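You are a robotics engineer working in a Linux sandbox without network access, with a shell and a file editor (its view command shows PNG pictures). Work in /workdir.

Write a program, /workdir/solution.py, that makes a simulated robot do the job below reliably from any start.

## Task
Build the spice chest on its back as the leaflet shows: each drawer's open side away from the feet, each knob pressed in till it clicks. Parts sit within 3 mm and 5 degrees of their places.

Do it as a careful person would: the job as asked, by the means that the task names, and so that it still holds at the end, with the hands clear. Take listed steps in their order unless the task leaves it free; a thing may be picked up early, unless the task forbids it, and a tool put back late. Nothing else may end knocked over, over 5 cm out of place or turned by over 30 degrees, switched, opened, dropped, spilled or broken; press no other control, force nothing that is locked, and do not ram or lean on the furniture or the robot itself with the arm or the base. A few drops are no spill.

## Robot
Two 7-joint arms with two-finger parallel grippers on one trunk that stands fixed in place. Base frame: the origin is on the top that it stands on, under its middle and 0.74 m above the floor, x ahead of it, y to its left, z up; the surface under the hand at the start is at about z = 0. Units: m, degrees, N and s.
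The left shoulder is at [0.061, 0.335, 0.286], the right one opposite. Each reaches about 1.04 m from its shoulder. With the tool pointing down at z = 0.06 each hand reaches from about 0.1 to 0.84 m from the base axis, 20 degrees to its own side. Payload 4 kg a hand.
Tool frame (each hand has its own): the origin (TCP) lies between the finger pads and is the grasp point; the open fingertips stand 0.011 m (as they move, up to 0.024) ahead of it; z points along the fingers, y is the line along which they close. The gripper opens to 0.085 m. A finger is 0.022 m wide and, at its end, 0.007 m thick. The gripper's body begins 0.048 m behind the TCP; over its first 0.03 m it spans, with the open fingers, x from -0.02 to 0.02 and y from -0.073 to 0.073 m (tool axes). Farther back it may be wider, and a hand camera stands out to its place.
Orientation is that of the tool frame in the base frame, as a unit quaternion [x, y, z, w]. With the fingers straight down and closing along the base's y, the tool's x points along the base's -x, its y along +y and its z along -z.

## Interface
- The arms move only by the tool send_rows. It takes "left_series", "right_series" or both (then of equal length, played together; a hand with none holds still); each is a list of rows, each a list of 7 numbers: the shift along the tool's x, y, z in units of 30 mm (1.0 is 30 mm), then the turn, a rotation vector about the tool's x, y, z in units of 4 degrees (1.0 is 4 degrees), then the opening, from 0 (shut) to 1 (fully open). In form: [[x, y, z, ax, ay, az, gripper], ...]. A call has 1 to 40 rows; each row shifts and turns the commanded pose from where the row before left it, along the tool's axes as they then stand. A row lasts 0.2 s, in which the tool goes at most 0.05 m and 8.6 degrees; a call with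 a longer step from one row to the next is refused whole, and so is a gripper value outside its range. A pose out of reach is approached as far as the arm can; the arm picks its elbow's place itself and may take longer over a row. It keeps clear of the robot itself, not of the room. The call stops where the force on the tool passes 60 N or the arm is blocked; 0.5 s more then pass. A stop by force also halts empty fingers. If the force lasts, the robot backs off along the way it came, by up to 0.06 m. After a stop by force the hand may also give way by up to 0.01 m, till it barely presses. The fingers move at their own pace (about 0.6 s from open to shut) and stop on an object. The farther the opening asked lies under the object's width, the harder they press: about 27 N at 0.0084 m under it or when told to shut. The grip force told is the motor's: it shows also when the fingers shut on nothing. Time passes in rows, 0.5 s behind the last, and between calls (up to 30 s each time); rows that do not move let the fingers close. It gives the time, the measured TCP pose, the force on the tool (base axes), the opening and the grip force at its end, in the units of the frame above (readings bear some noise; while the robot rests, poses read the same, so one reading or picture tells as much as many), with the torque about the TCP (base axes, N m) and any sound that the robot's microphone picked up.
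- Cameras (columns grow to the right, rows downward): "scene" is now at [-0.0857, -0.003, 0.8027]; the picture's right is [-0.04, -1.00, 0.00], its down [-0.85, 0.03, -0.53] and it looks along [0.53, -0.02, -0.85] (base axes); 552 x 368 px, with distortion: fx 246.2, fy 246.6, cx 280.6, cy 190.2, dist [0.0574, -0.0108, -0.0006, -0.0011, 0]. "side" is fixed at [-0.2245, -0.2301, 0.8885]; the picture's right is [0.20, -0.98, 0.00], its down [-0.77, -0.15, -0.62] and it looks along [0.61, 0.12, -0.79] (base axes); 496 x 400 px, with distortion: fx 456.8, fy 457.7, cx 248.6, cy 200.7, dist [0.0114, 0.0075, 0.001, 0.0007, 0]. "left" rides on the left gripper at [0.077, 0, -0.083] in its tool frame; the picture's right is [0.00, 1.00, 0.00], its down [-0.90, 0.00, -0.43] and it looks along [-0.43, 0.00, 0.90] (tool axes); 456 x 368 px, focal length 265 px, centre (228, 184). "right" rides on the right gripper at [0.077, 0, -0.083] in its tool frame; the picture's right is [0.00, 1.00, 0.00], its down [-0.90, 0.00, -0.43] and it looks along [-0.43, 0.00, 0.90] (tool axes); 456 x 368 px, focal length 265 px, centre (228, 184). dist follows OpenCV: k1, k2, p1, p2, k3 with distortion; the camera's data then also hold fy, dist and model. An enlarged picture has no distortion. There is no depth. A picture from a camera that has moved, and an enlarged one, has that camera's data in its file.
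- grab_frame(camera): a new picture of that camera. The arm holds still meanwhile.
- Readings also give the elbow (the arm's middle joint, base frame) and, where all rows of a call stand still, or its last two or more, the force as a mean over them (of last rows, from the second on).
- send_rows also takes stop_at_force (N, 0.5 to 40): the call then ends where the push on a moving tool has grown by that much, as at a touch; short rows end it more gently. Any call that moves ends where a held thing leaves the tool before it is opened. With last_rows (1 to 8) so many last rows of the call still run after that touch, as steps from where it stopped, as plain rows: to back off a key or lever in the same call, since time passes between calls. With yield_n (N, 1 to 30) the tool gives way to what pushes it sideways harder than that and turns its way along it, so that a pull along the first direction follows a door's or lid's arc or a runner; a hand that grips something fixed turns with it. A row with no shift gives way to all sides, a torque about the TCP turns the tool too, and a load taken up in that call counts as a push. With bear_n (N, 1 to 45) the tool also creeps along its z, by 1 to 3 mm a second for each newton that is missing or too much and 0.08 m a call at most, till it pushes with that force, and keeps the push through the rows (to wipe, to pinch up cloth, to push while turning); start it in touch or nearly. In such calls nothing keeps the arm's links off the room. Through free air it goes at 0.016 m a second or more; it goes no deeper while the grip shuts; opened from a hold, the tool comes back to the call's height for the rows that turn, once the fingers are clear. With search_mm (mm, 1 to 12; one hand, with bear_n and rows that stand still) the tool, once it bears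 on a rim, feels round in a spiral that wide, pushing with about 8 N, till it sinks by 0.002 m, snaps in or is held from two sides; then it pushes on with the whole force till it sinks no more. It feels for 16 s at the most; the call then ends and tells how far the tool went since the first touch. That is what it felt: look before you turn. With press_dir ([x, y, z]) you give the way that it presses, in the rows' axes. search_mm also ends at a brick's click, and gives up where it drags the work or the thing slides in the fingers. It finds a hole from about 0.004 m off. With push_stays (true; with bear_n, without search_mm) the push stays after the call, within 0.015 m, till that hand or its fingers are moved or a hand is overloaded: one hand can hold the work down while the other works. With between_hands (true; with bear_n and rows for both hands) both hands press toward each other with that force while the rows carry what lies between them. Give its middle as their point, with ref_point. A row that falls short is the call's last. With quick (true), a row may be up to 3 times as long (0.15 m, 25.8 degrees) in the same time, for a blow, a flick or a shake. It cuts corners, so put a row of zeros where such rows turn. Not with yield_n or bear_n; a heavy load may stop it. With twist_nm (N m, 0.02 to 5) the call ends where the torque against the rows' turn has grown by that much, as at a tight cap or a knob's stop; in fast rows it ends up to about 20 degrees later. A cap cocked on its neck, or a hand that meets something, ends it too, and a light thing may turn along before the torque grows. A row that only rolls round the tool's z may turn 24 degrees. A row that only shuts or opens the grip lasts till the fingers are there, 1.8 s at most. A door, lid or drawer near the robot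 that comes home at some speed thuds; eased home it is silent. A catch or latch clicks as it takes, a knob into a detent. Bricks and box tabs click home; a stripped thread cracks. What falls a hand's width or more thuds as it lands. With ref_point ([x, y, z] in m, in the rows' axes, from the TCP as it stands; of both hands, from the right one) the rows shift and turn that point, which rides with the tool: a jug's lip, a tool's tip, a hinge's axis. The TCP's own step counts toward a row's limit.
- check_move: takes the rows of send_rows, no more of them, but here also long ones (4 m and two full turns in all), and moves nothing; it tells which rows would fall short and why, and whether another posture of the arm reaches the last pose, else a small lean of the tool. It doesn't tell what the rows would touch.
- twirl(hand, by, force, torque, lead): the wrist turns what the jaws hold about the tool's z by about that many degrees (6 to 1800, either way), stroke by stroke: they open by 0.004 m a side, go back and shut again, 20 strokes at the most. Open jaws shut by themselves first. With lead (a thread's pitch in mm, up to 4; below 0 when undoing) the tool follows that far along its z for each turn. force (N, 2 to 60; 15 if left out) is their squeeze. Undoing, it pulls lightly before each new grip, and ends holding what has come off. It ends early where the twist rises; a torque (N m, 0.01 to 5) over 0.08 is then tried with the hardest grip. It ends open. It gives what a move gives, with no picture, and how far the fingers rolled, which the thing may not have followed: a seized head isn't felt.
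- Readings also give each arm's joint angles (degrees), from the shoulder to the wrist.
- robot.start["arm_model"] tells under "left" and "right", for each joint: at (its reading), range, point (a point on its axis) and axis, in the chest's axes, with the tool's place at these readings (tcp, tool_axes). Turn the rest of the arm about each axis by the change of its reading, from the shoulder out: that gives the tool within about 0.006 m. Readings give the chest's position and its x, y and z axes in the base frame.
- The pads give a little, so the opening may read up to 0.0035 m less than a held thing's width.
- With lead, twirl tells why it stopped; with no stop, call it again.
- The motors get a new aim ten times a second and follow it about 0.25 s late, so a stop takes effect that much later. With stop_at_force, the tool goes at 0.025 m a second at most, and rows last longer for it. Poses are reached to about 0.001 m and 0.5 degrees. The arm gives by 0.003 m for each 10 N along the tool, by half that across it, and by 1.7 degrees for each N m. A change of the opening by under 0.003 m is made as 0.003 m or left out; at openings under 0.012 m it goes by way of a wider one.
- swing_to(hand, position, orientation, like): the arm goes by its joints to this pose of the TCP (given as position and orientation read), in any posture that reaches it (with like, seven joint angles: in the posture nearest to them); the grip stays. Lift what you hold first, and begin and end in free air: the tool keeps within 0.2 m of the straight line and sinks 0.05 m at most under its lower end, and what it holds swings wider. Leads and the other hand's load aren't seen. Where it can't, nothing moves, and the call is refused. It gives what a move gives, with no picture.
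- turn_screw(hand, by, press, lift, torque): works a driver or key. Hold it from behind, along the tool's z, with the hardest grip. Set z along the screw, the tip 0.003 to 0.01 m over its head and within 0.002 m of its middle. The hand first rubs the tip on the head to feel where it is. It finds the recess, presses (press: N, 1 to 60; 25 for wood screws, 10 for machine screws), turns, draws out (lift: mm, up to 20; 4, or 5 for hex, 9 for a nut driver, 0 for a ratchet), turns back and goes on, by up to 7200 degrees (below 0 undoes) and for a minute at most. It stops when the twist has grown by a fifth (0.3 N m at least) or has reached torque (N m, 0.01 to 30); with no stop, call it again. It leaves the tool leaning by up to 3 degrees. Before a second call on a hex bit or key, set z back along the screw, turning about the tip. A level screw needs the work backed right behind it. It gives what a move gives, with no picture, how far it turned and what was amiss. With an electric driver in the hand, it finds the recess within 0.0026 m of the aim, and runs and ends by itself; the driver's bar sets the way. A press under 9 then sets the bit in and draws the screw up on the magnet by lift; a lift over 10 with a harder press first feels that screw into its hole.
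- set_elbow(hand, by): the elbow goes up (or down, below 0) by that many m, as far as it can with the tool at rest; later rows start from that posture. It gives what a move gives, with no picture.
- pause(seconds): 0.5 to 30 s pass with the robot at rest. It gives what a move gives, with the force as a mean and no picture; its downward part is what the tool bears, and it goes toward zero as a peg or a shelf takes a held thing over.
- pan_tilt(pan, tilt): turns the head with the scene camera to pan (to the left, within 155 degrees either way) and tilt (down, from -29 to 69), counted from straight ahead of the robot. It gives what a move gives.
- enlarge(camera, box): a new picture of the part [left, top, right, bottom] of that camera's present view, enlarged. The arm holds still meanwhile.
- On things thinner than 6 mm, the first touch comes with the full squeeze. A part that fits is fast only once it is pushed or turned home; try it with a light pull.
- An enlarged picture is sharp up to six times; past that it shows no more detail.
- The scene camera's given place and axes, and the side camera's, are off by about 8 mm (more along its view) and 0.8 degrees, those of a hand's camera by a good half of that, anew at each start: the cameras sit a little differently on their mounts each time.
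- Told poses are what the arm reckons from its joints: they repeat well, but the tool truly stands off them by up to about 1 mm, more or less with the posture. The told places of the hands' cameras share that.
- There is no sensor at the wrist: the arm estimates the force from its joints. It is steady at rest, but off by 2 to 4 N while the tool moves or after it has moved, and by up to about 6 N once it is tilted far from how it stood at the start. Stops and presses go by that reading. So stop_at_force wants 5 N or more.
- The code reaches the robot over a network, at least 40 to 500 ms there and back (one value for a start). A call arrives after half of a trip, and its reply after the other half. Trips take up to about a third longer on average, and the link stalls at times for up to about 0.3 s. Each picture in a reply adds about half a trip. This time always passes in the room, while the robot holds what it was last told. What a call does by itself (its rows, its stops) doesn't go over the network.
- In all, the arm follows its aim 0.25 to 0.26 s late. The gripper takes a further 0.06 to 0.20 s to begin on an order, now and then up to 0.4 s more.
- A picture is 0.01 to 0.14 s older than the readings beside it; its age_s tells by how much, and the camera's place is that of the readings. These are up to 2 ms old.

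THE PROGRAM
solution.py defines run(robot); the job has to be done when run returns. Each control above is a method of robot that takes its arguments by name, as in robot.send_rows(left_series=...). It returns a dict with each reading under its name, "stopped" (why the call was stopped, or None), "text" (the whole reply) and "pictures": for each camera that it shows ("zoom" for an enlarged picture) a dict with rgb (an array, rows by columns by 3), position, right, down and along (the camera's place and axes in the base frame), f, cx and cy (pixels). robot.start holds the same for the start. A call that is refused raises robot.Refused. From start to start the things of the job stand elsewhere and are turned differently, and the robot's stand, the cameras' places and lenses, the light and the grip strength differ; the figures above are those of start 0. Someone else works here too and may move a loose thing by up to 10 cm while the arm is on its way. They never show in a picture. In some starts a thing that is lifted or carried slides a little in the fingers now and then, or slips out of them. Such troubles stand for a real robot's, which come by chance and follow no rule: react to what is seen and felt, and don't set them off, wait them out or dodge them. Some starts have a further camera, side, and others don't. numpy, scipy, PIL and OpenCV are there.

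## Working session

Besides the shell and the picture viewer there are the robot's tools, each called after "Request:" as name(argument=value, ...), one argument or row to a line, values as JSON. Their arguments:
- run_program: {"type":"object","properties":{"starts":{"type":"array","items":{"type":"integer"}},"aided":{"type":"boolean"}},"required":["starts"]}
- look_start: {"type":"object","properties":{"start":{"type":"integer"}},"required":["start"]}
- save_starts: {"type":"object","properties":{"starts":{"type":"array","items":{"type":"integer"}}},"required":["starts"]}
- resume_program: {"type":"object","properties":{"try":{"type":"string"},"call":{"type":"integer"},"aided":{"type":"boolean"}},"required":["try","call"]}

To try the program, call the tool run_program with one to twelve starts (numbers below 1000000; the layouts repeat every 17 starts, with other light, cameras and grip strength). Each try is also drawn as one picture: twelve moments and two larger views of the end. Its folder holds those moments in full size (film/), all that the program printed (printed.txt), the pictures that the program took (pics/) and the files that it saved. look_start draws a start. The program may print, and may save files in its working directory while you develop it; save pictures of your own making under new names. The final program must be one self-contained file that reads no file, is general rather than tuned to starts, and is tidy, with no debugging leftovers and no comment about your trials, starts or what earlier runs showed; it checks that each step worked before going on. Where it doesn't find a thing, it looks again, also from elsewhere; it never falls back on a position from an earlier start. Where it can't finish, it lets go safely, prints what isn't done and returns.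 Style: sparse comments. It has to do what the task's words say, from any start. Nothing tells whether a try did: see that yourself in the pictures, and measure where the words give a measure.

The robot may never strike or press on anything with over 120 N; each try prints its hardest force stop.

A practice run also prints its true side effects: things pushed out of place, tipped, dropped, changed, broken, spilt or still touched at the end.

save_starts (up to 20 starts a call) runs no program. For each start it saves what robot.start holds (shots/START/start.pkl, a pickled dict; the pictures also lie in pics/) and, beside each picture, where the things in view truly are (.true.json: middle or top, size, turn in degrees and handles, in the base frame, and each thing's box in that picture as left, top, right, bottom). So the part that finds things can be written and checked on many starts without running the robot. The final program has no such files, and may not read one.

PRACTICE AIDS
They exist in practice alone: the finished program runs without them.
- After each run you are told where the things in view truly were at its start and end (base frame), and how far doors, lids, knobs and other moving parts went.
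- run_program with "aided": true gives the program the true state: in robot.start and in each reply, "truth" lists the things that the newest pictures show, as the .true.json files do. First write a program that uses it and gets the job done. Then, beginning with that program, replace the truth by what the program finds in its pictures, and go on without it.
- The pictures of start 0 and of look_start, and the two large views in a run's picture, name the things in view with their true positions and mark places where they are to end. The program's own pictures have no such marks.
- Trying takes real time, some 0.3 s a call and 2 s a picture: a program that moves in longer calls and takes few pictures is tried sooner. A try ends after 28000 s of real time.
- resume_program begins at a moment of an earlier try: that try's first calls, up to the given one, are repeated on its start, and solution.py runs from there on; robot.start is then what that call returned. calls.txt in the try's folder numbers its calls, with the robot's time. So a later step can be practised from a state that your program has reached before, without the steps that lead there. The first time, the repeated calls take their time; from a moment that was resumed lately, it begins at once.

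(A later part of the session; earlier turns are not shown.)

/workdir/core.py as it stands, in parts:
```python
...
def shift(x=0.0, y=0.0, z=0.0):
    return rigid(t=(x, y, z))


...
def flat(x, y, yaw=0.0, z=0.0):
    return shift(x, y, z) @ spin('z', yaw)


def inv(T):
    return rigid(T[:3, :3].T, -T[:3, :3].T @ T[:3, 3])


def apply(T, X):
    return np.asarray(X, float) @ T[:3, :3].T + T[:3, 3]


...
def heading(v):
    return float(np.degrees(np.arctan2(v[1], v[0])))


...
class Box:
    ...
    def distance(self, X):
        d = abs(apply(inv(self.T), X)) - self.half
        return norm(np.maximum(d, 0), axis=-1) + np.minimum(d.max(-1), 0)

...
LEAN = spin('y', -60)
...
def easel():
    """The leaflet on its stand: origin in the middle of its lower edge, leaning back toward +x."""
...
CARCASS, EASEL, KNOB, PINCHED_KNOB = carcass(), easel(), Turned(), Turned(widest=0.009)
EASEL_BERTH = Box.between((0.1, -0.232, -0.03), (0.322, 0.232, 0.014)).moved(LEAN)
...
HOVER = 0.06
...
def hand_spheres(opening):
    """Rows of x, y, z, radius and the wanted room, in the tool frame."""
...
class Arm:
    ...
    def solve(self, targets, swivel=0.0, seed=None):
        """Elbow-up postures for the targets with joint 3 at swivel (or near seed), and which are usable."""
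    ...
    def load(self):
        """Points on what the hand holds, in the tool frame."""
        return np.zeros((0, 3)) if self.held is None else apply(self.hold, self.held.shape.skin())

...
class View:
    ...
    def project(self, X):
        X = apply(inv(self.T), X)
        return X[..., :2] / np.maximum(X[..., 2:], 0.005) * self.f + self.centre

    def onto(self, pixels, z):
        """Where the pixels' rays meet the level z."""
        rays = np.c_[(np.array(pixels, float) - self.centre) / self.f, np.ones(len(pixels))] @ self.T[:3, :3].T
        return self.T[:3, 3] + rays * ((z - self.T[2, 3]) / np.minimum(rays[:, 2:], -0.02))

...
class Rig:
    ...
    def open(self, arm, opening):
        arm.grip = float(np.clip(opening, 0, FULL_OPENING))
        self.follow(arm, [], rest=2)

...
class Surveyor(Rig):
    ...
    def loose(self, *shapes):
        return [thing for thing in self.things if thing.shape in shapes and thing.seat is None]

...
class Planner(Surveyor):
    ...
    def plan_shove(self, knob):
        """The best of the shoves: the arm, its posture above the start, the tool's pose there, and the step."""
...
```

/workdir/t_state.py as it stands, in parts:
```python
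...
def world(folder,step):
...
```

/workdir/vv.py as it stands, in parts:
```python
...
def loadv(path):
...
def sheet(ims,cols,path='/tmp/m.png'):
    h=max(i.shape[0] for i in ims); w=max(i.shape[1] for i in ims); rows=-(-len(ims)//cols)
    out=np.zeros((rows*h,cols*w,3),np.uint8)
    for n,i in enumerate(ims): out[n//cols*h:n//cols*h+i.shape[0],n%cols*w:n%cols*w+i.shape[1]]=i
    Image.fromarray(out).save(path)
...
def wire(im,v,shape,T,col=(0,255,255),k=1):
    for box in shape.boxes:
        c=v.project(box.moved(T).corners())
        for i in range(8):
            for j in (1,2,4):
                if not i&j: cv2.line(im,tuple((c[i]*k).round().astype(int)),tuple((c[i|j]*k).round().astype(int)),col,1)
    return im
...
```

```bash
cd /workdir && cat src/[a-i]_*.py > core.py && cat > t_tmp.py <<'E'
from t_state import *
m,s=world('053_start500004',14)
k=[t for t in s.loose(KNOB)]
print([(t.middle*1000) for t in k], s.easel.T[:3,3], heading(s.easel.T[:3,0]))
print([(t.shape.name,t.middle*1000,heading(t.T[:3,0])) for t in s.things if t.seat is None])
arm,q,T,step=s.plan_shove(k[0])
print(arm.name,np.degrees(q),T,step)
stages = [(0, HOVER), (0, HOVER / 2), (0, 0), (0.25, 0), (0.5, 0), (0.75, 0), (1, 0), (1, HOVER)]
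path=[shift(*step * share) @ T @ shift(z=-back) for share, back in stages]
Q,ok=arm.solve(path,seed=q)
print(np.degrees(Q))
hand=hand_spheres(0)
for P,qq in zip(path,Q):
    X=apply(inv(s.easel.T)@P,hand[:,:3])
    d=[ (b.distance(X)-hand[:,3]) for b in EASEL.boxes+[EASEL_BERTH]]
    print([(round(x.min(),3),int(x.argmin())) for x in d])
print(apply(inv(s.easel.T)@path[2],hand[-12:,:3])*1000, hand[-12:,3])
print(LEAN)
E
OPENBLAS_NUM_THREADS=1 python3 t_tmp.py; d=runs/053_start500004; grep -n "" $d/calls.txt | sed -n 1,3p; awk '$2>2395 && $2<2520' $d/calls.txt; tail -30 $d/printed.txt
```

```text
[array([143.4 , 334.67,  16.49])] [0.44 0.24 0.  ] 90.46355883995304
[('leaflet', array([434.28, 318.4 , 131.28]), 90.46355883995304), ('carcass', array([442.55,  35.87,  47.  ]), 83.98000121616856), ('rack', array([175.55,  53.52,   9.98]), 5.492044558106251), ('knob block', array([204.85, -94.77,   8.75]), -0.09209417507142066), ('knob', array([143.4 , 334.67,  16.49]), -57.87374708561598)]
left [-77.47  58.99   0.   116.26 -11.03  69.01  55.3 ] [[ 0.84  0.55 -0.02  0.14]
 [ 0.22 -0.37 -0.9   0.37]
 [-0.5   0.75 -0.43  0.03]
 [ 0.    0.    0.    1.  ]] [ 0.02 -0.06  0.  ]
[[-77.47  58.99  -0.   116.26 -11.03  69.01  55.3 ]
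 [-77.07  60.89  -0.61 120.45 -12.    62.93  56.04]
 [-76.72  63.35  -1.4  124.35 -13.18  56.57  56.9 ]
 [-76.03  63.77  -2.33 126.77 -14.42  53.64  56.95]
 [-75.35  64.34  -3.4  129.12 -15.78  50.61  57.04]
 [-74.66  65.06  -4.62 131.39 -17.29  47.47  57.18]
 [-73.98  65.96  -6.03 133.59 -18.96  44.2   57.37]
 [-74.62  59.2   -3.1  126.41 -15.41  58.27  55.1 ]]
[(np.float64(0.13), 12), (np.float64(0.081), 3), (np.float64(0.1), 12)]
[(np.float64(0.115), 12), (np.float64(0.075), 3), (np.float64(0.083), 12)]
[(np.float64(0.1), 12), (np.float64(0.067), 34), (np.float64(0.068), 12)]
[(np.float64(0.086), 12), (np.float64(0.052), 34), (np.float64(0.054), 12)]
[(np.float64(0.072), 12), (np.float64(0.037), 34), (np.float64(0.039), 12)]
[(np.float64(0.058), 12), (np.float64(0.023), 34), (np.float64(0.025), 12)]
[(np.float64(0.044), 12), (np.float64(0.012), 34), (np.float64(0.011), 12)]
[(np.float64(0.074), 12), (np.float64(0.066), 3), (np.float64(0.043), 12)]
[[206.96 301.27  47.52]
 [195.66 284.92  69.99]
 [241.83 291.98  78.31]
 [282.34 290.86  97.86]
 [318.36 289.86 115.24]
 [363.37 288.62 136.96]
 [412.89 287.25 160.86]
 [219.16 327.55  92.79]
 [244.42 223.68  29.91]
 [251.13 245.96  49.5 ]
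 [298.78 256.04  43.4 ]
 [277.69 225.51  85.35]] [0.02 0.02 0.04 0.04 0.04 0.05 0.05 0.02 0.02 0.01 0.03 0.03]
[[ 0.5   0.   -0.87 -0.  ]
 [ 0.    1.    0.   -0.  ]
 [ 0.87  0.    0.5  -0.  ]
 [ 0.    0.    0.    1.  ]]
1:1 1.4 s send_rows
2:2 2.8 s send_rows
3:3 6.5 s send_rows
1082 2395.9 s send_rows
1083 2396.9 s send_rows
1084 2401.8 s send_rows
1085 2402.9 s send_rows
1086 2426.8 s send_rows
1087 2430.5 s send_rows
1088 2435.3 s send_rows
1089 2438.7 s send_rows
1090 2439.8 s send_rows
1091 2442.2 s send_rows
1092 2446.2 s send_rows
1093 2447.7 s send_rows
1094 2451.6 s send_rows
1095 2455.2 s send_rows
1096 2457.8 s swing_to
1097 2457.9 s grab_frame
1098 2461.0 s send_rows
1099 2463.5 s send_rows
1100 2465.4 s swing_to
1101 2466.6 s send_rows
1102 2466.6 s grab_frame
1103 2469.7 s send_rows
1104 2471.1 s send_rows
1105 2473.6 s send_rows
1106 2475.0 s send_rows
1107 2476.4 s send_rows
1108 2477.7 s send_rows
1109 2479.8 s send_rows
1110 2479.9 s grab_frame
1111 2482.8 s send_rows
1112 2485.4 s send_rows
1113 2485.5 s grab_frame
1114 2485.6 s enlarge
1115 2485.8 s enlarge
1116 2510.8 s send_rows
1117 2512.9 s send_rows
1118 2516.4 s send_rows
1119 2516.5 s enlarge
1120 2516.6 s enlarge
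Setback: the left hand did not get hold of a knob
Setback: the left hand did not get hold of a knob
Setback: the left hand did not get hold of a knob
Setback: the left arm was stopped: stopped in row 8 (left hand): the force on the tool passed its limit at 88 N (the readings are from after the stop); the commanded pose is now the measured one
Setback: the left arm was stopped: stopped in row 3 (left hand): the force on the tool changed by as much as was asked; the commanded pose now lies on the row's line, as far along as the tool got
Setback: the left arm was stopped: stopped in row 2 (left hand): the force on the tool changed by as much as was asked; the commanded pose now lies on the row's line, as far along as the tool got
Setback: the left arm was stopped: stopped in row 2 (left hand): the force on the tool changed by as much as was asked; the commanded pose now lies on the row's line, as far along as the tool got
Setback: a knob is not where it was
Setback: a hole is not where it should be
Setback: a hole is not where it should be
Setback: a hole is not where it should be
, in install
    raise Trouble(f'a {shape.name} is not in its place' + ''.join(f': {last}' for last in troubles[-1:]))
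<run_path>.Trouble: a knob is not in its place: a hole is not where it should be

clock 3365.8 calls 1083 pictures 113 MB 220
```

```bash
cd /workdir && ls shots | head -30; python3 - <<'E'
import json,glob
for f in sorted(glob.glob('shots/0/pics/*scene*.true.json'))+sorted(glob.glob('shots/1/pics/*scene*.true.json')):
    t=json.load(open(f)); t=t['things'] if isinstance(t,dict) else t
    for x in t:
        if 'leaf' in x['name']: print(x)
E
ls runs/053_start500004/film runs/053_start500004/pics | head -150 | tr '\n' ' '
```

```text
0
1
10
11
12
13
14
15
16
2
3
32
33
4
49
5
50
6
66
67
7
8
9
runs/053_start500004/film: 00_0s.png 01_97s.png 02_158s.png 03_320s.png 04_619s.png 05_875s.png 06_1199s.png 07_1477s.png 08_1968s.png 09_2702s.png 10_2997s.png 11_3366s.png  runs/053_start500004/pics: 1000_left.json 1000_left.png 1007_left.json 1007_left.png 1011_left.json 1011_left.png 1012_zoom.json 1012_zoom.png 1013_zoom.json 1013_zoom.png 1020_zoom.json 1020_zoom.png 1029_left.json 1029_left.png 1034_left.json 1034_left.png 1039_left.json 1039_left.png 1043_left.json 1043_left.png 1045_left.json 1045_left.png 1046_zoom.json 1046_zoom.png 1047_zoom.json 1047_zoom.png 1054_zoom.json 1054_zoom.png 1079_zoom.json 1079_zoom.png 1088_zoom.json 1088_zoom.png 1089_zoom.json 1089_zoom.png 1092_zoom.json 1092_zoom.png 1108_zoom.json 1108_zoom.png 1131_zoom.json 1131_zoom.png 1141_zoom.json 1141_zoom.png 1142_zoom.json 1142_zoom.png 1145_zoom.json 1145_zoom.png 1167_left.json 1167_left.png 1172_left.json 1172_left.png 1180_left.json 1180_left.png 1183_left.json 1183_left.png 1184_zoom.json 1184_zoom.png 1185_zoom.json 1185_zoom.png 1189_zoom.json 1189_zoom.png 1190_zoom.json 1190_zoom.png 1192_zoom.json 1192_zoom.png 1193_zoom.json 1193_zoom.png 1195_zoom.json 1195_zoom.png 1196_zoom.json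 1196_zoom.png 1198_zoom.json 1198_zoom.png 1199_zoom.json 1199_zoom.png 1202_left.json 1202_left.png 1207_left.json 1207_left.png 1209_left.json 1209_left.png 1214_left.json 1214_left.png 1216_left.json 1216_left.png 1221_zoom.json 1221_zoom.png 1227_left.json 1227_left.png 1231_left.json 1231_left.png 1235_left.json 1235_left.png 1238_left.json 1238_left.png 1240_left.json 1240_left.png 1241_zoom.json 1241_zoom.png 1242_zoom.json 1242_zoom.png 1246_left.json 1246_left.png 1249_left.json 1249_left.png 1256_left.json 1256_left.png 1260_zoom.json 1260_zoom.png 1289_zoom.json 1289_zoom.png 1299_zoom.json 1299_zoom.png 1300_zoom.json 1300_zoom.png 1313_right.json 1313_right.png 1315_right.json 1315_right.png 1318_right.json 1318_right.png 1324_right.json 1324_right.png 1334_left.json 1334_left.png 1339_zoom.json 1339_zoom.png 1349_zoom.json 1349_zoom.png 1350_zoom.json 1350_zoom.png 1363_left.json 1363_left.png 1367_left.json 1367_left.png 1370_left.json 
```

```bash
cd /workdir && ls shots/0 shots/0/pics; python3 - <<'E'
import json,glob
for n in (0,1,3):
  for f in sorted(glob.glob(f'shots/{n}/**/*.true.json',recursive=True))[:4]:
    t=json.load(open(f)); t=t['things'] if isinstance(t,dict) else t
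    print(f,[x for x in t if not any(w in x['name'] for w in ('knob','drawer','shelf','divider'))])
E
```

```text
shots/0:
pics
start.pkl

shots/0/pics:
000_left.json
000_left.png
000_left.true.json
000_right.json
000_right.png
000_right.true.json
000_scene.json
000_scene.png
000_scene.true.json
000_side.json
000_side.png
000_side.true.json
shots/0/pics/000_left.true.json [{'name': 'spice chest carcass', 'centre': [0.444, 0.035, 0.047], 'size': [0.208, 0.203, 0.094], 'yaw': 84.0, 'tilt': 0, 'foot_top_z': [0.0, 0.094], 'box': [59, 0, 279, 155]}]
shots/0/pics/000_right.true.json [{'name': 'spice chest carcass', 'centre': [0.444, 0.035, 0.047], 'size': [0.208, 0.203, 0.094], 'yaw': 84.0, 'tilt': 0, 'foot_top_z': [0.0, 0.094], 'box': [323, 77, 456, 227]}]
shots/0/pics/000_scene.true.json [{'name': 'spice chest carcass', 'centre': [0.444, 0.035, 0.047], 'size': [0.208, 0.203, 0.094], 'yaw': 84.0, 'tilt': 0, 'foot_top_z': [0.0, 0.094], 'box': [233, 144, 296, 205]}]
shots/0/pics/000_side.true.json [{'name': 'spice chest carcass', 'centre': [0.444, 0.035, 0.047], 'size': [0.208, 0.203, 0.094], 'yaw': 84.0, 'tilt': 0, 'foot_top_z': [0.0, 0.094], 'box': [135, 135, 246, 239]}]
shots/1/pics/000_left.true.json [{'name': 'spice chest carcass', 'centre': [0.47, -0.004, 0.047], 'size': [0.208, 0.203, 0.094], 'yaw': 0.0, 'tilt': 0, 'foot_top_z': [0.0, 0.094], 'box': [12, 54, 225, 236]}]
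shots/1/pics/000_right.true.json [{'name': 'spice chest carcass', 'centre': [0.47, -0.004, 0.047], 'size': [0.208, 0.203, 0.094], 'yaw': 0.0, 'tilt': 0, 'foot_top_z': [0.0, 0.094], 'box': [270, 74, 456, 225]}]
shots/1/pics/000_scene.true.json [{'name': 'spice chest carcass', 'centre': [0.47, -0.004, 0.047], 'size': [0.208, 0.203, 0.094], 'yaw': 0.0, 'tilt': 0, 'foot_top_z': [0.0, 0.094], 'box': [249, 147, 309, 206]}]
shots/1/pics/000_side.true.json [{'name': 'spice chest carcass', 'centre': [0.47, -0.004, 0.047], 'size': [0.208, 0.203, 0.094], 'yaw': 0.0, 'tilt': 0, 'foot_top_z': [0.0, 0.094], 'box': [198, 158, 314, 254]}]
shots/3/pics/000_left.true.json [{'name': 'spice chest carcass', 'centre': [0.274, 0.23, 0.047], 'size': [0.208, 0.203, 0.094], 'yaw': -81.0, 'tilt': 0, 'foot_top_z': [0.0, 0.094], 'box': [0, 62, 8, 70]}]
shots/3/pics/000_right.true.json [{'name': 'spice chest carcass', 'centre': [0.274, 0.23, 0.047], 'size': [0.208, 0.203, 0.094], 'yaw': -81.0, 'tilt': 0, 'foot_top_z': [0.0, 0.094], 'box': [280, 0, 456, 143]}]
shots/3/pics/000_scene.true.json [{'name': 'spice chest carcass', 'centre': [0.274, 0.23, 0.047], 'size': [0.208, 0.203, 0.094], 'yaw': -81.0, 'tilt': 0, 'foot_top_z': [0.0, 0.094], 'box': [236, 147, 302, 214]}]
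shots/3/pics/000_side.true.json [{'name': 'spice chest carcass', 'centre': [0.274, 0.23, 0.047], 'size': [0.208, 0.203, 0.094], 'yaw': -81.0, 'tilt': 0, 'foot_top_z': [0.0, 0.094], 'box': [223, 159, 297, 236]}]
```

View /workdir/runs/053_start500004/film.png

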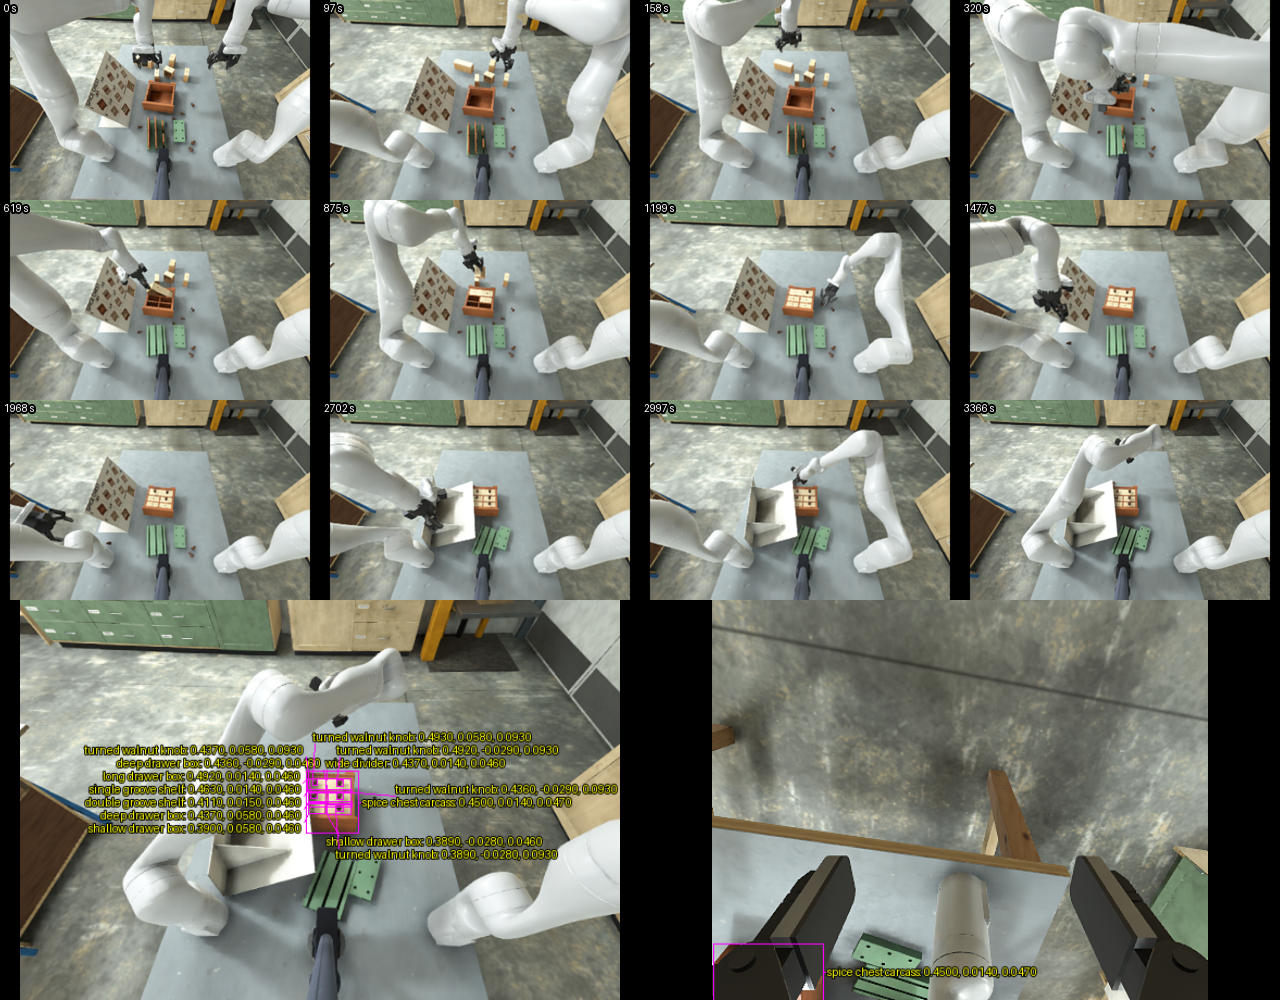

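```bash
cd /workdir && cat vv.py; cat t_easel.py | head -30; cat mont.py
```

```text
from core import *
import pickle,glob,sys,time
from PIL import Image
def loadv(path):
    d=pickle.load(open(path+'/views.pkl','rb')); cams={}
    for n,c in d['cameras'].items():
        cams[n]=Camera.__new__(Camera); cams[n].__dict__.update(c)
    views=[]
    for tag,vd,name,fing in d['views']:
        v=View.__new__(View); v.__dict__.update(vd); v.rgb=cv2.imdecode(vd['rgb'],-1); v.clear=cv2.imdecode(vd['open'],-1).astype(np.float32)*9 if 'open' in vd else cv2.imdecode(vd['clear'],-1).astype(np.float32)/5000
        v.image=cv2.GaussianBlur(v.rgb.astype(np.float32),(0,0),0.7); v.camera=cams[name]; v.fingers=[Box(*b) for b in fing]; v.tag=tag
        views.append(v)
    return d,cams,views
def overlay(v,items,boxes=(),k=2,reach=0.0005,shade=True):
    im=(v.rgb*(.6+.4*v.mask()[...,None]) if shade else v.rgb).astype(np.uint8); im=cv2.resize(im,None,fx=k,fy=k,interpolation=cv2.INTER_CUBIC)
    for shape,T in items:
        o=observe(shape,T,v,boxes,reach)
        if o is None: continue
        px=v.project(apply(T,o[0])); e=abs(((px-o[1])*o[2]).sum(1)); sl=max(0.8,0.0003*v.f/norm(v.T[:3,3]-T[:3,3]))
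        for p,ok,ee in zip(px,o[3],e):
            cv2.circle(im,tuple(((p+.5)*k-.5).round().astype(int)),1,(0,255,0) if ok and ee<sl else (255,0,255) if ok else (0,0,255),-1)
    return im
def sheet(ims,cols,path='/tmp/m.png'):
    h=max(i.shape[0] for i in ims); w=max(i.shape[1] for i in ims); rows=-(-len(ims)//cols)
    out=np.zeros((rows*h,cols*w,3),np.uint8)
    for n,i in enumerate(ims): out[n//cols*h:n//cols*h+i.shape[0],n%cols*w:n%cols*w+i.shape[1]]=i
    Image.fromarray(out).save(path)
import json,os
def truth_of(start):
    out={}
    for f in glob.glob(f'/workdir/shots/{start%17}/pics/*.true.json'):
        for t in json.load(open(f))['things']: out[(t['name'],tuple(t['centre']))]=t
    return list(out.values())
SH={s.name: s for s in (CARCASS, EASEL, KNOB, RACK, BLOCK) + BOARDS + DRAWERS}
def things_of(d):
    out=[]
    for n,T,seat in d['things']:
        t=Thing(SH[n],T); t.seat=seat; out.append(t)
    return out
def wire(im,v,shape,T,col=(0,255,255),k=1):
    for box in shape.boxes:
        c=v.project(box.moved(T).corners())
        for i in range(8):
            for j in (1,2,4):
                if not i&j: cv2.line(im,tuple((c[i]*k).round().astype(int)),tuple((c[i|j]*k).round().astype(int)),col,1)
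    return im
def tell(shape,T):
    th=Thing(shape,T); return (th.middle*1000).round(0).tolist(), round(heading(T[:3,0])), round(np.degrees(np.arccos(np.clip(T[2,2],-1,1))))
def picv(folder,name,cams,cam,opening):
    j=json.load(open(f'{folder}/pics/{name}.json')); j=j.get('camera',j)
    pic=dict(j,rgb=np.array(Image.open(f'{folder}/pics/{name}.png').convert('RGB')))
    return View(pic,cams[cam],np.array([[9,9,9,.01]]),opening)
def state_cams(folder,step):
    st=pickle.loads(pickle.load(open(folder+'/states.pkl','rb'))[step]); cams={}
    for n,c in st['cameras'].items():
        cams[n]=Camera.__new__(Camera); cams[n].__dict__.update(c)
    return st,cams
from t_dr import *
for f in sys.argv[1:]:
    if not os.path.exists(f+'/views.pkl'): continue
    d,cams,V=loadsome(f,lambda n: n<60)
    E_=d['things'][0][1]; C=Thing(CARCASS,d['things'][1][1])
    T2=find_easel(V[0]); t0=time.time()
    T,sh=trace_easel(T2,V[2:],C.boxes()); t1=time.time()-t0
    T3,sh3=trace_easel(T2,V[2:6],C.boxes())
    e=lambda A: (untwist(inv(T)@A)[[0,1,5]]*(1000,1000,57)).round()
    print(f[-2:],(T[:2,3]*1000).round(),round(sh,2),'found',e(T2),'scene',e(T3),round(sh3,2),round(t1),flush=True)
import sys
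from PIL import Image, ImageDraw
def mont(files, cols, out='/tmp/m.png', scale=1):
    ims=[Image.open(f).convert('RGB') for f in files]
    if scale!=1: ims=[i.resize((int(i.width*scale),int(i.height*scale)),Image.LANCZOS) for i in ims]
    w=max(i.width for i in ims); h=max(i.height for i in ims)
    W=Image.new('RGB',(w*cols,h*((len(ims)+cols-1)//cols)))
    for i,im in enumerate(ims):
        ImageDraw.Draw(im).text((3,3),files[i].split('/')[-1],fill=(255,255,0))
        W.paste(im,((i%cols)*w,(i//cols)*h))
    W.save(out)
if __name__=='__main__':
    mont(sys.argv[3:],int(sys.argv[1]),scale=float(sys.argv[2]))
```

```bash
cd /workdir && cat > t_tmp.py <<'E'
from vv import *
d,cams,V=loadv('runs/053_start500004')
E0=flat(0.434,0.238,90.4)
ims=[]
for v in V:
    if v.camera.name!='scene' and v.rgb.shape[:2]==(368,456):
        eye=apply(inv(E0),v.T[:3,3])
        px=v.project(apply(E0,[(0.16,0.212,0)]))[0]
        if 0<px[0]<456 and 0<px[1]<368 and (eye[0]>0.1 or eye[1]>0.3) and v.T[:3,2]@(apply(E0,(0.16,0.212,0))-v.T[:3,3])>0:
            print(v.tag,eye,px,v.f)
            if v.tag<872:
                im=wire(v.rgb.copy(),v,EASEL,E0); cv2.putText(im,str(v.tag),(5,20),0,0.6,(255,255,0),2); ims.append(im)
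sheet(ims[:12],3)
E
OPENBLAS_NUM_THREADS=1 python3 t_tmp.py
```

```text
630 [0.14975841 0.17646019 0.33743864] [203.78436591  53.1581111 ] 265.2
648 [0.21480056 0.28923802 0.3363217 ] [167.19956481 204.95921933] 265.2
697 [0.29411963 0.29061927 0.28818291] [298.70519572  68.15641169] 265.2
701 [0.19649371 0.23478032 0.33811924] [260.43848754  50.37128183] 265.2
724 [0.29371168 0.29001586 0.28897952] [299.22729018  68.81413259] 265.2
924 [-0.12913307  0.37771959  0.28887197] [229.30850852 188.67500875] 265.2
940 [0.31110893 0.28319462 0.35949934] [276.59652181 252.4292655 ] 265.2
```

View /tmp/m.png

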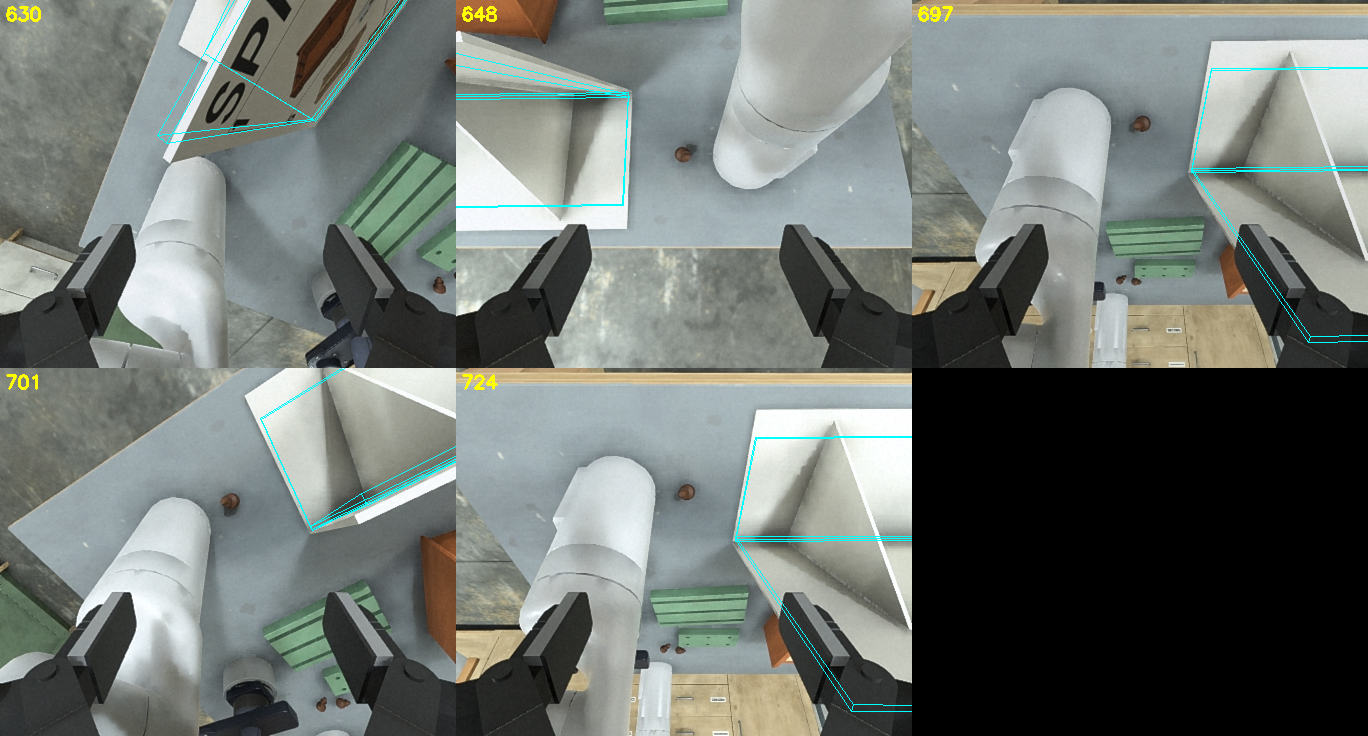

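```bash
cd /workdir && grep -n "def \|^class " src/a_geom.py src/d_vision.py | head -70; sed -n 1,60p src/b_shapes.py; grep -n "\.boxes\b" src/*.py | grep -v "self.boxes(" | cut -c1-170
```

```text
src/a_geom.py:15:class Trouble(Exception):
src/a_geom.py:19:class NoWay(Trouble):
src/a_geom.py:23:class Knock(Trouble):
src/a_geom.py:27:class NotFound(Trouble):
src/a_geom.py:33:def rigid(R=np.eye(3), t=(0, 0, 0)):
src/a_geom.py:39:def shift(x=0.0, y=0.0, z=0.0):
src/a_geom.py:43:def twist(v):
src/a_geom.py:47:def rigids(rotations, places):
src/a_geom.py:53:def untwist(T):
src/a_geom.py:57:def spin(axis, degrees):
src/a_geom.py:61:def flat(x, y, yaw=0.0, z=0.0):
src/a_geom.py:65:def inv(T):
src/a_geom.py:69:def apply(T, X):
src/a_geom.py:73:def apply_each(poses, X):
src/a_geom.py:77:def unit(v):
src/a_geom.py:81:def heading(v):
src/a_geom.py:85:def gap(A, B):
src/a_geom.py:90:def blend(A, B, share):
src/a_geom.py:94:def line(A, B, step=0.015, turn=5.0):
src/a_geom.py:100:def raised(T, height):
src/a_geom.py:104:def facing(yaw, pitch=0.0, roll=0.0):
src/a_geom.py:109:class Box:
src/a_geom.py:110:    def __init__(self, T, half):
src/a_geom.py:114:    def between(low, high):
src/a_geom.py:118:    def moved(self, T):
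src/a_geom.py:121:    def corners(self, grow=0.0):
src/a_geom.py:124:    def distance(self, X):
src/a_geom.py:128:    def cross(self, eye, X, grow=0.0):
src/a_geom.py:137:    def hides(self, eye, X, grow=-0.0003):
src/d_vision.py:11:class Camera:
src/d_vision.py:12:    def __init__(self, name, picture):
src/d_vision.py:19:    def learn_tint(self, views, boxes=()):
src/d_vision.py:28:    def frame(self, points, zoom):
src/d_vision.py:39:class View:
src/d_vision.py:42:    def __init__(self, picture, camera, spheres, opening=None):
src/d_vision.py:58:    def T(self):
src/d_vision.py:61:    def rays(self, step):
src/d_vision.py:66:    def spread(self, coarse):
src/d_vision.py:69:    def project(self, X):
src/d_vision.py:73:    def onto(self, pixels, z):
src/d_vision.py:78:    def sample(self, image, pixels, outside=0.0):
src/d_vision.py:82:    def sees(self, X, boxes=()):
src/d_vision.py:90:    def mask(self, boxes=(), grow=0.003):
src/d_vision.py:98:    def chroma(self):
src/d_vision.py:102:    def colour(self, name):
src/d_vision.py:114:    def empty(self):
src/d_vision.py:118:    def find_edges(self, pixels, normals, reach):
src/d_vision.py:133:def outline(shape, T, view, boxes):
src/d_vision.py:145:def observe(shape, T, view, boxes, reach):
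src/d_vision.py:154:def sharpest(shape, poses, views, boxes, blur, above=-1.0):
src/d_vision.py:172:def slide(shape, T, views, boxes=(), span=0.012, turn=4.0):
src/d_vision.py:181:def adjust(T, prior, pairs, doubt, cameras=(), rounds=3, noise=0.4):
src/d_vision.py:207:def fit(shape, T, views, boxes=(), reach=0.004, doubt=ON_TABLE, slack=0.0005):
src/d_vision.py:221:def levelled(T, z=0.0):
src/d_vision.py:225:class Plan:
src/d_vision.py:228:    def __init__(self, area=AREA, cell=0.003):
src/d_vision.py:232:    def votes(self, views, colour, heights, boxes=(), grow=0.003):
src/d_vision.py:246:    def matches(self, votes, a, b, least, ring=0.009, turn=3.0):

# ---------------------------------------------------------------- the kit
# A part's frame: origin under its middle, x along it, y toward its open or grooved side.

DEPTH = 0.080
FLOOR = 0.006
RIM = FLOOR + DEPTH
HOLE_RADIUS = 0.0041
PEG = 0.009
STEM = 0.016
LEAN = spin('y', -60)


def chain(*points):
    return list(zip(points[:-1], points[1:]))


def mirrored(segments):
    return segments + [tuple((-x, y, z) for x, y, z in ends) for ends in segments]


def rectangle(a, b, z):
    return chain((-a, -b, z), (a, -b, z), (a, b, z), (-a, b, z), (-a, -b, z))


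def posts(a, b, low, high):
    return [((x, y, low), (x, y, high)) for x in (-a, a) for y in (-b, b)]


class Shape:
    """Solid boxes for collisions and sight lines, and sampled edges for fitting to pictures."""

    def __init__(self, name, colour, boxes, segments, step=0.003, holes=()):
        self.name, self.colour, self.boxes, self.holes = name, colour, boxes, holes
        corners = np.concatenate([box.corners() for box in boxes])
        self.bounds = Box.between(corners.min(0), corners.max(0))
        self.half = self.bounds.half
        points, tangents = [], []
        for a, b in np.array(segments, float):
            n = max(4, int(norm(b - a) / step))
            points.append(a + np.linspace(0.1, 0.9, n)[:, None] * (b - a))
            tangents.append(np.tile(unit(b - a), (n, 1)))
        angle = np.linspace(0, 2 * np.pi, 20 if len(segments) else 60, endpoint=False)
        ring = np.stack([np.cos(angle), np.sin(angle), 0 * angle], 1)
        for x in holes:
            points.append(ring * HOLE_RADIUS + (x, 0, DEPTH))
            tangents.append(np.cross((0, 0, 1), ring))
        self.points, self.tangents = np.concatenate(points), np.concatenate(tangents)

    def edges(self, eye):
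        seen = ~np.any([box.hides(eye, self.points, -0.0012) for box in self.boxes], axis=0)
        return self.points[seen], self.tangents[seen]

    def skin(self, step=0.025):
        axes = [np.linspace(-h, h, int(2 * h / step) + 2) for h in self.half]
        grid = np.array(list(itertools.product(*axes)))
        return apply(self.bounds.T, grid[(abs(grid) > self.half - 1e-9).any(1)])


class Turned(Shape):
src/b_shapes.py:34:        self.name, self.colour, self.boxes, self.holes = name, colour, boxes, holes
src/b_shapes.py:51:        seen = ~np.any([box.hides(eye, self.points, -0.0012) for box in self.boxes], axis=0)
src/b_shapes.py:67:        self.boxes = [Box.between((-0.009, -0.009, -0.006), (0.009, 0.009, 0.007)),
src/b_shapes.py:223:        return [box.moved(self.T) for box in self.shape.boxes]
src/e_rig.py:65:        return [box for thing in self.things if thing not in left_out for box in thing.boxes()]
src/f_search.py:16:        solids = [(box, thing.shape.colour) for thing in things for box in thing.boxes()]
src/f_search.py:76:        for box, (i, j, k) in itertools.product(shape.boxes, ((0, 1, 2), (1, 2, 0), (2, 0, 1))):
src/f_search.py:102:    boxes = [box for thing in things if thing.shape is not RACK for box in thing.boxes()]
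src/g_survey.py:131:        poses = [T for T in poses if not any(box.hides(apply(T, CAMERA[:3, 3]), target) for box in self.easel.boxes())]
src/i_build.py:11:        return [box for arm in self.arms if arm.held for box in arm.held.boxes()]
src/i_build.py:15:        boxes += [Box(box.T, box.half + 0.002) for drawer in self.fitted(*DRAWERS) for box in drawer.boxes()]
src/i_build.py:277:        boxes = [box for knob in self.fitted(KNOB) for box in knob.boxes()] + self.held_boxes()
src/i_build.py:278:        rims = [Box(box.T, box.half + 0.001) for box in self.chest.boxes()]
```

```bash
cd /workdir && cat > t_tmp.py <<'E'
from vv import *
np.set_printoptions(suppress=True,precision=1)
d,cams,V=loadv('runs/053_start500004')
E0=flat(0.434,0.238,90.4)
v={x.tag:x for x in V if x.camera.name!='scene'}
def on(tag,px,z=0.004): return apply(inv(E0),v[tag].onto(np.array([px],float),z))*1000
print(on(724,(300,42)),on(724,(380,55)),on(724,(335,165)),on(724,(279,173)))
print(on(701,(245,28)),on(701,(311,160)))
print(on(648,(171,228)),on(648,(107,218)),on(648,(175,94)))
print(on(697,(300,41)),on(697,(378,52)))
# gusset hypotenuse: intersect with plane y=yg
def onplane(tag,px,y):
    eye=apply(inv(E0),v[tag].T[:3,3]); p=on(tag,px)[0]/1000; t=(y-eye[1])/(p[1]-eye[1]); return (eye+t*(p-eye))*1000
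for y in (0.125,0.13,0.135):
    print(y,onplane(724,(380,55),y),onplane(724,(455,255),y),onplane(648,(107,218),y),onplane(648,(0,125),y))
E
OPENBLAS_NUM_THREADS=1 python3 t_tmp.py
```

```text
[[189.2 217.7   4. ]] [[176.1 131.6   4. ]] [[ 16.3 131.    4. ]] [[ -0.6 212.2   4. ]]
[[188.3 217.1   4. ]] [[  3.4 212.1   4. ]]
[[189.5 219.    4. ]] [[176.6 138.4   4. ]] [[  3.  216.5   4. ]]
[[189.5 217.2   4. ]] [[178.3 134.1   4. ]]
0.125 [171.2 125.   -7.9] [114.1 125.  198.6] [173.2 125.  -25.4] [126.7 125.  160.2]
0.13 [174.9 130.    1.1] [119.6 130.  201.4] [174.4 130.  -14.4] [129.4 130.  165.5]
0.135 [178.7 135.   10.1] [125.  135.  204.1] [175.7 135.   -3.4] [132.1 135.  170.9]
```

```bash
cd /workdir && sed -n 70,329p src/g_survey.py
```

```text
                self.chest.T = T
                views[0].camera.learn_tint(views, self.boxes())
                return views
        raise Trouble(f'the {arm.name} camera does not make out the carcass')

    def overlook(self, target, distance, arms=None):
        poses = viewpoints(target, [distance], [0, 15, 30, 45])
        arm = self.visit(poses, arms, penalties=np.repeat([0, 1, 2, 4], len(poses) // 4))
        return [self.look(arm.name)] if arm else []

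    def face(self, thing, sides, height, steep, distance=0.23, arms=None, axis=1):
        """Brings a hand's camera before a long face of an upright thing, or an end; returns its arm, or None."""
        T, (a, b) = thing.T @ spin('z', 90 * axis - 90), thing.shape.half[[1 - axis, axis]]
        boxes, poses, penalties = self.boxes(thing), [], []
        for holder in self.arms:
            if holder.held:
                boxes += [Box(shift(*sphere[:3]), [0.75 * sphere[3]] * 3) for sphere in holder.spheres(holder.q, False)]
        for side, lean, turn in itertools.product(sides, (steep, steep - 10, steep + 15, 8 - steep), range(-45, 46, 15)):
            probes = apply(T, [(x * min(a, 0.03), side * b, height) for x in (-1, 1)])
            pose, = viewpoints(probes.mean(0), [distance], [lean], [heading(T[:3, 0]) - 90 * side * np.sign(lean) + turn])
            if not any(box.hides(apply(pose, CAMERA[:3, 3]), probes).any() for box in boxes):
                poses.append(pose)
                penalties.append(abs(turn) / 20 + (lean != steep))
        return self.visit(poses, arms, penalties=penalties)

    def close_up(self, arm, thing):
        return self.look(arm.name, thing.shape.bounds.moved(thing.T).corners(0.012))

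    def loose(self, *shapes):
        return [thing for thing in self.things if thing.shape in shapes and thing.seat is None]

    def fitted(self, *shapes):
        return [thing for thing in self.things if thing.shape in shapes and thing.seat is not None]

    def filled(self, shape, seat):
        return any(norm((thing.seat - seat)[:3, 3]) < 0.01 for thing in self.fitted(shape))

    def notice(self, views):
        """Takes note of the drawers and knobs in the views that are not yet known."""
        if sum(thing.shape in DRAWERS for thing in self.things) < 5:
            self.things += find_drawers(views, self.boxes(), Plan(cell=0.002))
        self.notice_knobs(views)

    def notice_block(self, views, centre, radius=0.25):
        old = self.loose(BLOCK)
        plan = Plan(np.r_[centre[:2] - radius, centre[:2] + radius])
        block, share = find_green(BLOCK, views, self.boxes(*old), plan)
        self.log('block', share, block and block.middle * 1000)
        if share > (0.6 if old else 0):
            self.things = [thing for thing in self.things if thing not in old] + [block]

    def notice_knobs(self, views):
        self.things += find_knobs(views, self.boxes())[:self.missing(KNOB)]

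    def missing(self, shape):
        return max(KIT[shape] - sum(thing.shape is shape for thing in self.things), 0)

    def surround(self, centre, count=5):
        """Pictures of a place from sides that lie far apart."""
        target = np.r_[centre[:2], 0.05]
        poses = viewpoints(target, [0.31], (0, 22, -22, 40, -35))
        poses = [T for T in poses if not any(box.hides(apply(T, CAMERA[:3, 3]), target) for box in self.easel.boxes())]
        ways, sights = self.vantages(poses, None, FULL_OPENING), np.array([T[:3, :3] @ SIGHT for T in poses])
        novelty, views = 1 + 3 * (-sights[:, 2] - 1), []
        for n in range(count * bool(ways)):
            i, arm, q = max(ways, key=lambda way: 9 * novelty[way[0]] - self.toil(*way[1:]))
            novelty = np.minimum(novelty if n else 0.8, norm(sights - sights[i], axis=1))
            with contextlib.suppress(NoWay):
                self.travel(arm, q, FULL_OPENING)
                views.append(self.look(arm.name))
        return views

    def place_chest(self, T):
        self.chest.T = T
        for thing in self.things:
            if thing.seat is not None:
                thing.T = T @ thing.seat

    def retrace(self, thing, views):
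        """Measures a known thing anew, and forgets a part that is gone."""
        shape, boxes = thing.shape, self.boxes(thing)
        if shape is CARCASS:
            boxes = self.boxes(thing, *[part for part in self.things if part.seat is not None])
        if emptiness(shape, thing.T, views, boxes)[1] < 0.6:
            return
        if shape is RACK:
            boards = [board for board in self.loose(*BOARDS) if not board.fallen
                      and RACK.bounds.moved(thing.T).distance(board.T[:3, 3]) < 0]
            T, share = roam(shape, thing.T, views, self.boxes(thing, *boards))
            for each in boards + [thing] if share > 0.5 else ():
                each.T = T @ inv(thing.T) @ each.T
        elif shape is CARCASS:
            T, share = roam(shape, levelled(thing.T), views, boxes)
            self.place_chest(T if share > 0.5 else thing.T)
        else:
            T, share = (fit(shape, thing.T, views, boxes, 0.004, FREE, slack=0.001) if thing.fallen
                        else settle(shape, thing.T, views, boxes, 0.012))
            thing.T = T if share > 0.5 else thing.T
            if emptiness(shape, thing.T, views, boxes)[0] > 0.12 or share < 0.25:
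                self.forget(thing)
        self.log('retrace', shape.name, share, thing in self.things)

    def seek(self, shape, views, centre):
        """Searches the views for a board or drawer that may have fallen in any way."""
        boxes = self.boxes()
        seats = [self.chest.T @ seat for each, seat in STEPS if each is shape and not self.filled(shape, seat)]
        seats = [T for T in seats if norm(T[:2, 3] - centre[:2]) < 0.1]
        for T in seats:
            if find_seated(shape, T, views, boxes):
                return self.things.append(Thing(shape, T))
        poses = search(shape, views, self.things, centre, [raised(T, z) for T in seats for z in (0, 0.03, 0.06)])
        T, _ = polish(shape, [upward(shape, T, views, boxes) for T in poses[:3]], views, boxes)
        steps = [shift(*axis * step) for axis in np.eye(3)[::2] for step in (-0.014, -0.007, 0.007, 0.014)]
        T, share = polish(shape, [T] + [T @ step for step in steps], views, boxes)
        empty, seen = emptiness(shape, T, views, boxes)
        self.log('seek', shape, T, share, empty, seen)
        if share > 0.55 and empty < 0.12 and seen > 0.3 and overlap(shape, T[None], boxes)[0] > -0.015:
            self.things.append(Thing(shape, T if Thing(shape, T).fallen else levelled(T, FLOOR * (T[2, 3] > FLOOR / 2))))

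    def seek_knobs(self, views, centre):
        for poses in search_knobs(views, self.boxes(), centre):
            if self.missing(KNOB):
                T, share = polish(KNOB, poses, views, self.boxes())
                self.log('seek', KNOB, T, share)
                if share > 0.72 and emptiness(KNOB, T, views, self.boxes())[1] > 1.5:
                    self.things.append(Thing(KNOB, T @ spin('z', heading(T[2, :2]))))
        self.notice_knobs(views)

    def review(self, centre, shape):
        """Looks at a place from all round for a part, and brings what is known of the things there up to date."""
        self.unknown.append(Box(flat(*centre[:2]), (0.17, 0.17, 0.19)))
        try:
            views = self.surround(centre)
        finally:
            self.unknown.pop()
        if not views:
            return
        near = [thing for thing in self.things
                if thing.seat is None and thing.shape.bounds.moved(thing.T).distance(np.r_[centre[:2], 0.01]) < 0.15]
        self.log('review', centre, shape.name)
        for thing in sorted(near, key=lambda each: -each.shape.half.prod() - (each.shape is RACK)):
            if thing.shape is KNOB:
                self.forget(thing)
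            elif thing.shape is EASEL:
                self.check_easel(views)
            elif thing.shape is not BLOCK:
                self.retrace(thing, views)
        self.notice_block(views, centre)
        self.things += find_drawers(views, self.boxes(), Plan(cell=0.002)) if any(map(self.missing, DRAWERS)) else []
        for each in sorted({shape} | {thing.shape for thing in near}, key=lambda each: -norm(each.half)):
            if each is not KNOB and self.missing(each):
                self.seek(each, views, centre)
        self.seek_knobs(views, centre)
        self.recognise()

    def recognise(self):
        """A part that stands just under where a lost one was last is that one, and faces the same way."""
        for old, thing, turn in itertools.product(list(self.lost), self.things, (0, 180)):
            T = thing.T @ spin('z', turn)
            if old in self.lost and old.shape is thing.shape and norm((old.middle - thing.middle)[:2]) < 0.015:
                if thing.shape is KNOB or gap(old.T, T)[1] < 20:
                    self.lost.remove(old)
                    thing.failures = old.failures
                    if old.known and not thing.known:
                        thing.T, thing.known = T, True
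        self.lost = [thing for thing in self.lost if self.missing(thing.shape)]

    def strays(self, view, shape):
        """The places of patches in the part's colour that nothing known accounts for."""
        patches = Clues(view, shape.colour, self.things).stray.astype(np.uint8)
        _, _, stats, centres = cv2.connectedComponentsWithStats(patches)
        spots = view.onto(centres, 0.02)
        areas = stats[:, 4] * (norm(spots - view.T[:3, 3], axis=1) / view.f) ** 2 / (4 * shape.half[0] * shape.half[2])
        plausible = (areas > 0.15) & (areas < 3) & (spots[:, :2] > AREA[:2]).all(1) & (spots[:, :2] < AREA[2:]).all(1)
        return list(spots[plausible])

    def hunt(self, shape, found):
        """Looks from one place after another till the test is met, first where such a part was last seen."""
        trail = [thing.middle for thing in self.lost[::-1] if thing.shape is shape]
        spots = sorted(LOOKOUTS, key=lambda spot: norm(spot - trail[0][:2])) if trail else LOOKOUTS
        leads, searched = trail[:2], []
        for spot in spots + [None]:
            for lead in leads:
                if not found() and all(norm((lead - other)[:2]) > 0.06 for other in searched):
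                    self.review(lead, shape)
                    searched.append(lead)
            if found():
                return
            views = self.overlook((*spot, 0), 0.36) if spot else []
            self.notice(views)
            leads = [lead for view in views if (trail or shape is KNOB) and not found() for lead in self.strays(view, shape)]
        raise NotFound(f'a {shape.name} is not to be found')

    def find_rack(self, views):
        """Finds the rack and tells the boards in it."""
        rack, _ = find_green(RACK, views, self.boxes(), Plan())
        for spot in [None] * 3 + LOOKOUTS:
            views = self.overlook(rack.middle if rack else (*(spot or LOOKOUTS[-3]), 0), 0.33)
            rack = find_green(RACK, views, self.boxes(), Plan())[0] if views else None
            if rack:
                boards, share = find_boards(rack.T, views, self.boxes() + rack.boxes())
                if share > 0.5:
                    self.things += [rack] + boards
                    return self.tell_shelves(rack.middle)
        raise Trouble('the rack with its boards is not to be found')

    def tell_shelves(self, first):
        """The shelf with a plain face has a single groove; its frame is turned to face the groove."""
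        shelves = sorted(self.loose(SINGLE_SHELF, DOUBLE_SHELF), key=lambda each: norm(each.middle - first))
        for steep, shelf, side in itertools.product((24, 14), [each for each in shelves if not each.fallen], (1, -1)):
            arm = self.face(shelf, [side], 0.06, steep)
            if arm:
                view, boxes = self.close_up(arm, shelf), self.boxes(shelf)
                T, share = settle(shelf.shape, levelled(shelf.T, shelf.T[2, 3]), [view], boxes, 0.006)
                depth = grooved(Thing(shelf.shape, T), side, view, boxes)
                self.log('groove', side, share, depth)
                if share > 0.6 and depth is not None and depth < 0.08:
                    for each in shelves:
                        each.shape, each.known = SINGLE_SHELF if each is shelf else DOUBLE_SHELF, True
                    shelf.T = T @ spin('z', 180 * (side > 0))
                    return
        raise Trouble('the shelves cannot be told apart')

    def tell_drawer(self, drawer):
        """Checks the drawer's kind and turns its frame to face the open side."""
        base = self.busy.base - drawer.middle
        first = 1 if drawer.T[:3, 1] @ base > 0 else -1
        for steep, side in itertools.product((32, 50), (first, -first)):
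            arm = self.face(drawer, [side], 0.04, steep)
            if arm:
                view, boxes = self.close_up(arm, drawer), self.boxes(drawer)
                kinds = [LONG_DRAWER] if drawer.shape is LONG_DRAWER else [DEEP_DRAWER, SHALLOW_DRAWER]
                fits = [(*settle(shape, levelled(drawer.T), [view], boxes), shape) for shape in kinds]
                T, share, shape = max(fits, key=lambda each: each[1])
                if share < 0.7:
                    self.forget(drawer)
                    raise Trouble(f'a {shape.name} is not where it was')
                drawer.shape, drawer.T = shape, T
                depth = hollow(drawer, side, view, boxes)
                self.log('hollow', shape.name, side, share, depth)
                if depth is not None and not 0.06 < depth < 0.15:
                    drawer.T, drawer.known = T @ spin('z', 180 * ((side > 0) != (depth > 0.1))), True
                    return
        raise Trouble(f'the open side of a {drawer.shape.name} is not to be seen')

    def take_stock(self):
        views = self.begin()
        self.things += find_drawers(views, self.boxes(), Plan(cell=0.002))
        self.notice_block(views, np.array([0.4, 0.1]), 0.7)
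        self.find_rack(views)
        spot = (self.loose(BLOCK) or self.loose(RACK))[0].middle
        close = self.surround(spot, 2)
        self.notice_block(close, spot)
        views += close
        self.notice_knobs(views)
        self.hunt(DEEP_DRAWER, lambda: len(self.loose(*DRAWERS)) >= 5)
        self.unknown = []
        feet = [Box(shift(*arm.base), (0.045, 0.045, 0.001)) for arm in self.arms]
        corners = np.vstack([box.corners() for box in self.boxes() + feet])
        self.ground = cv2.convexHull(corners[corners[:, 2] < 0.01, :2].astype(np.float32))
```

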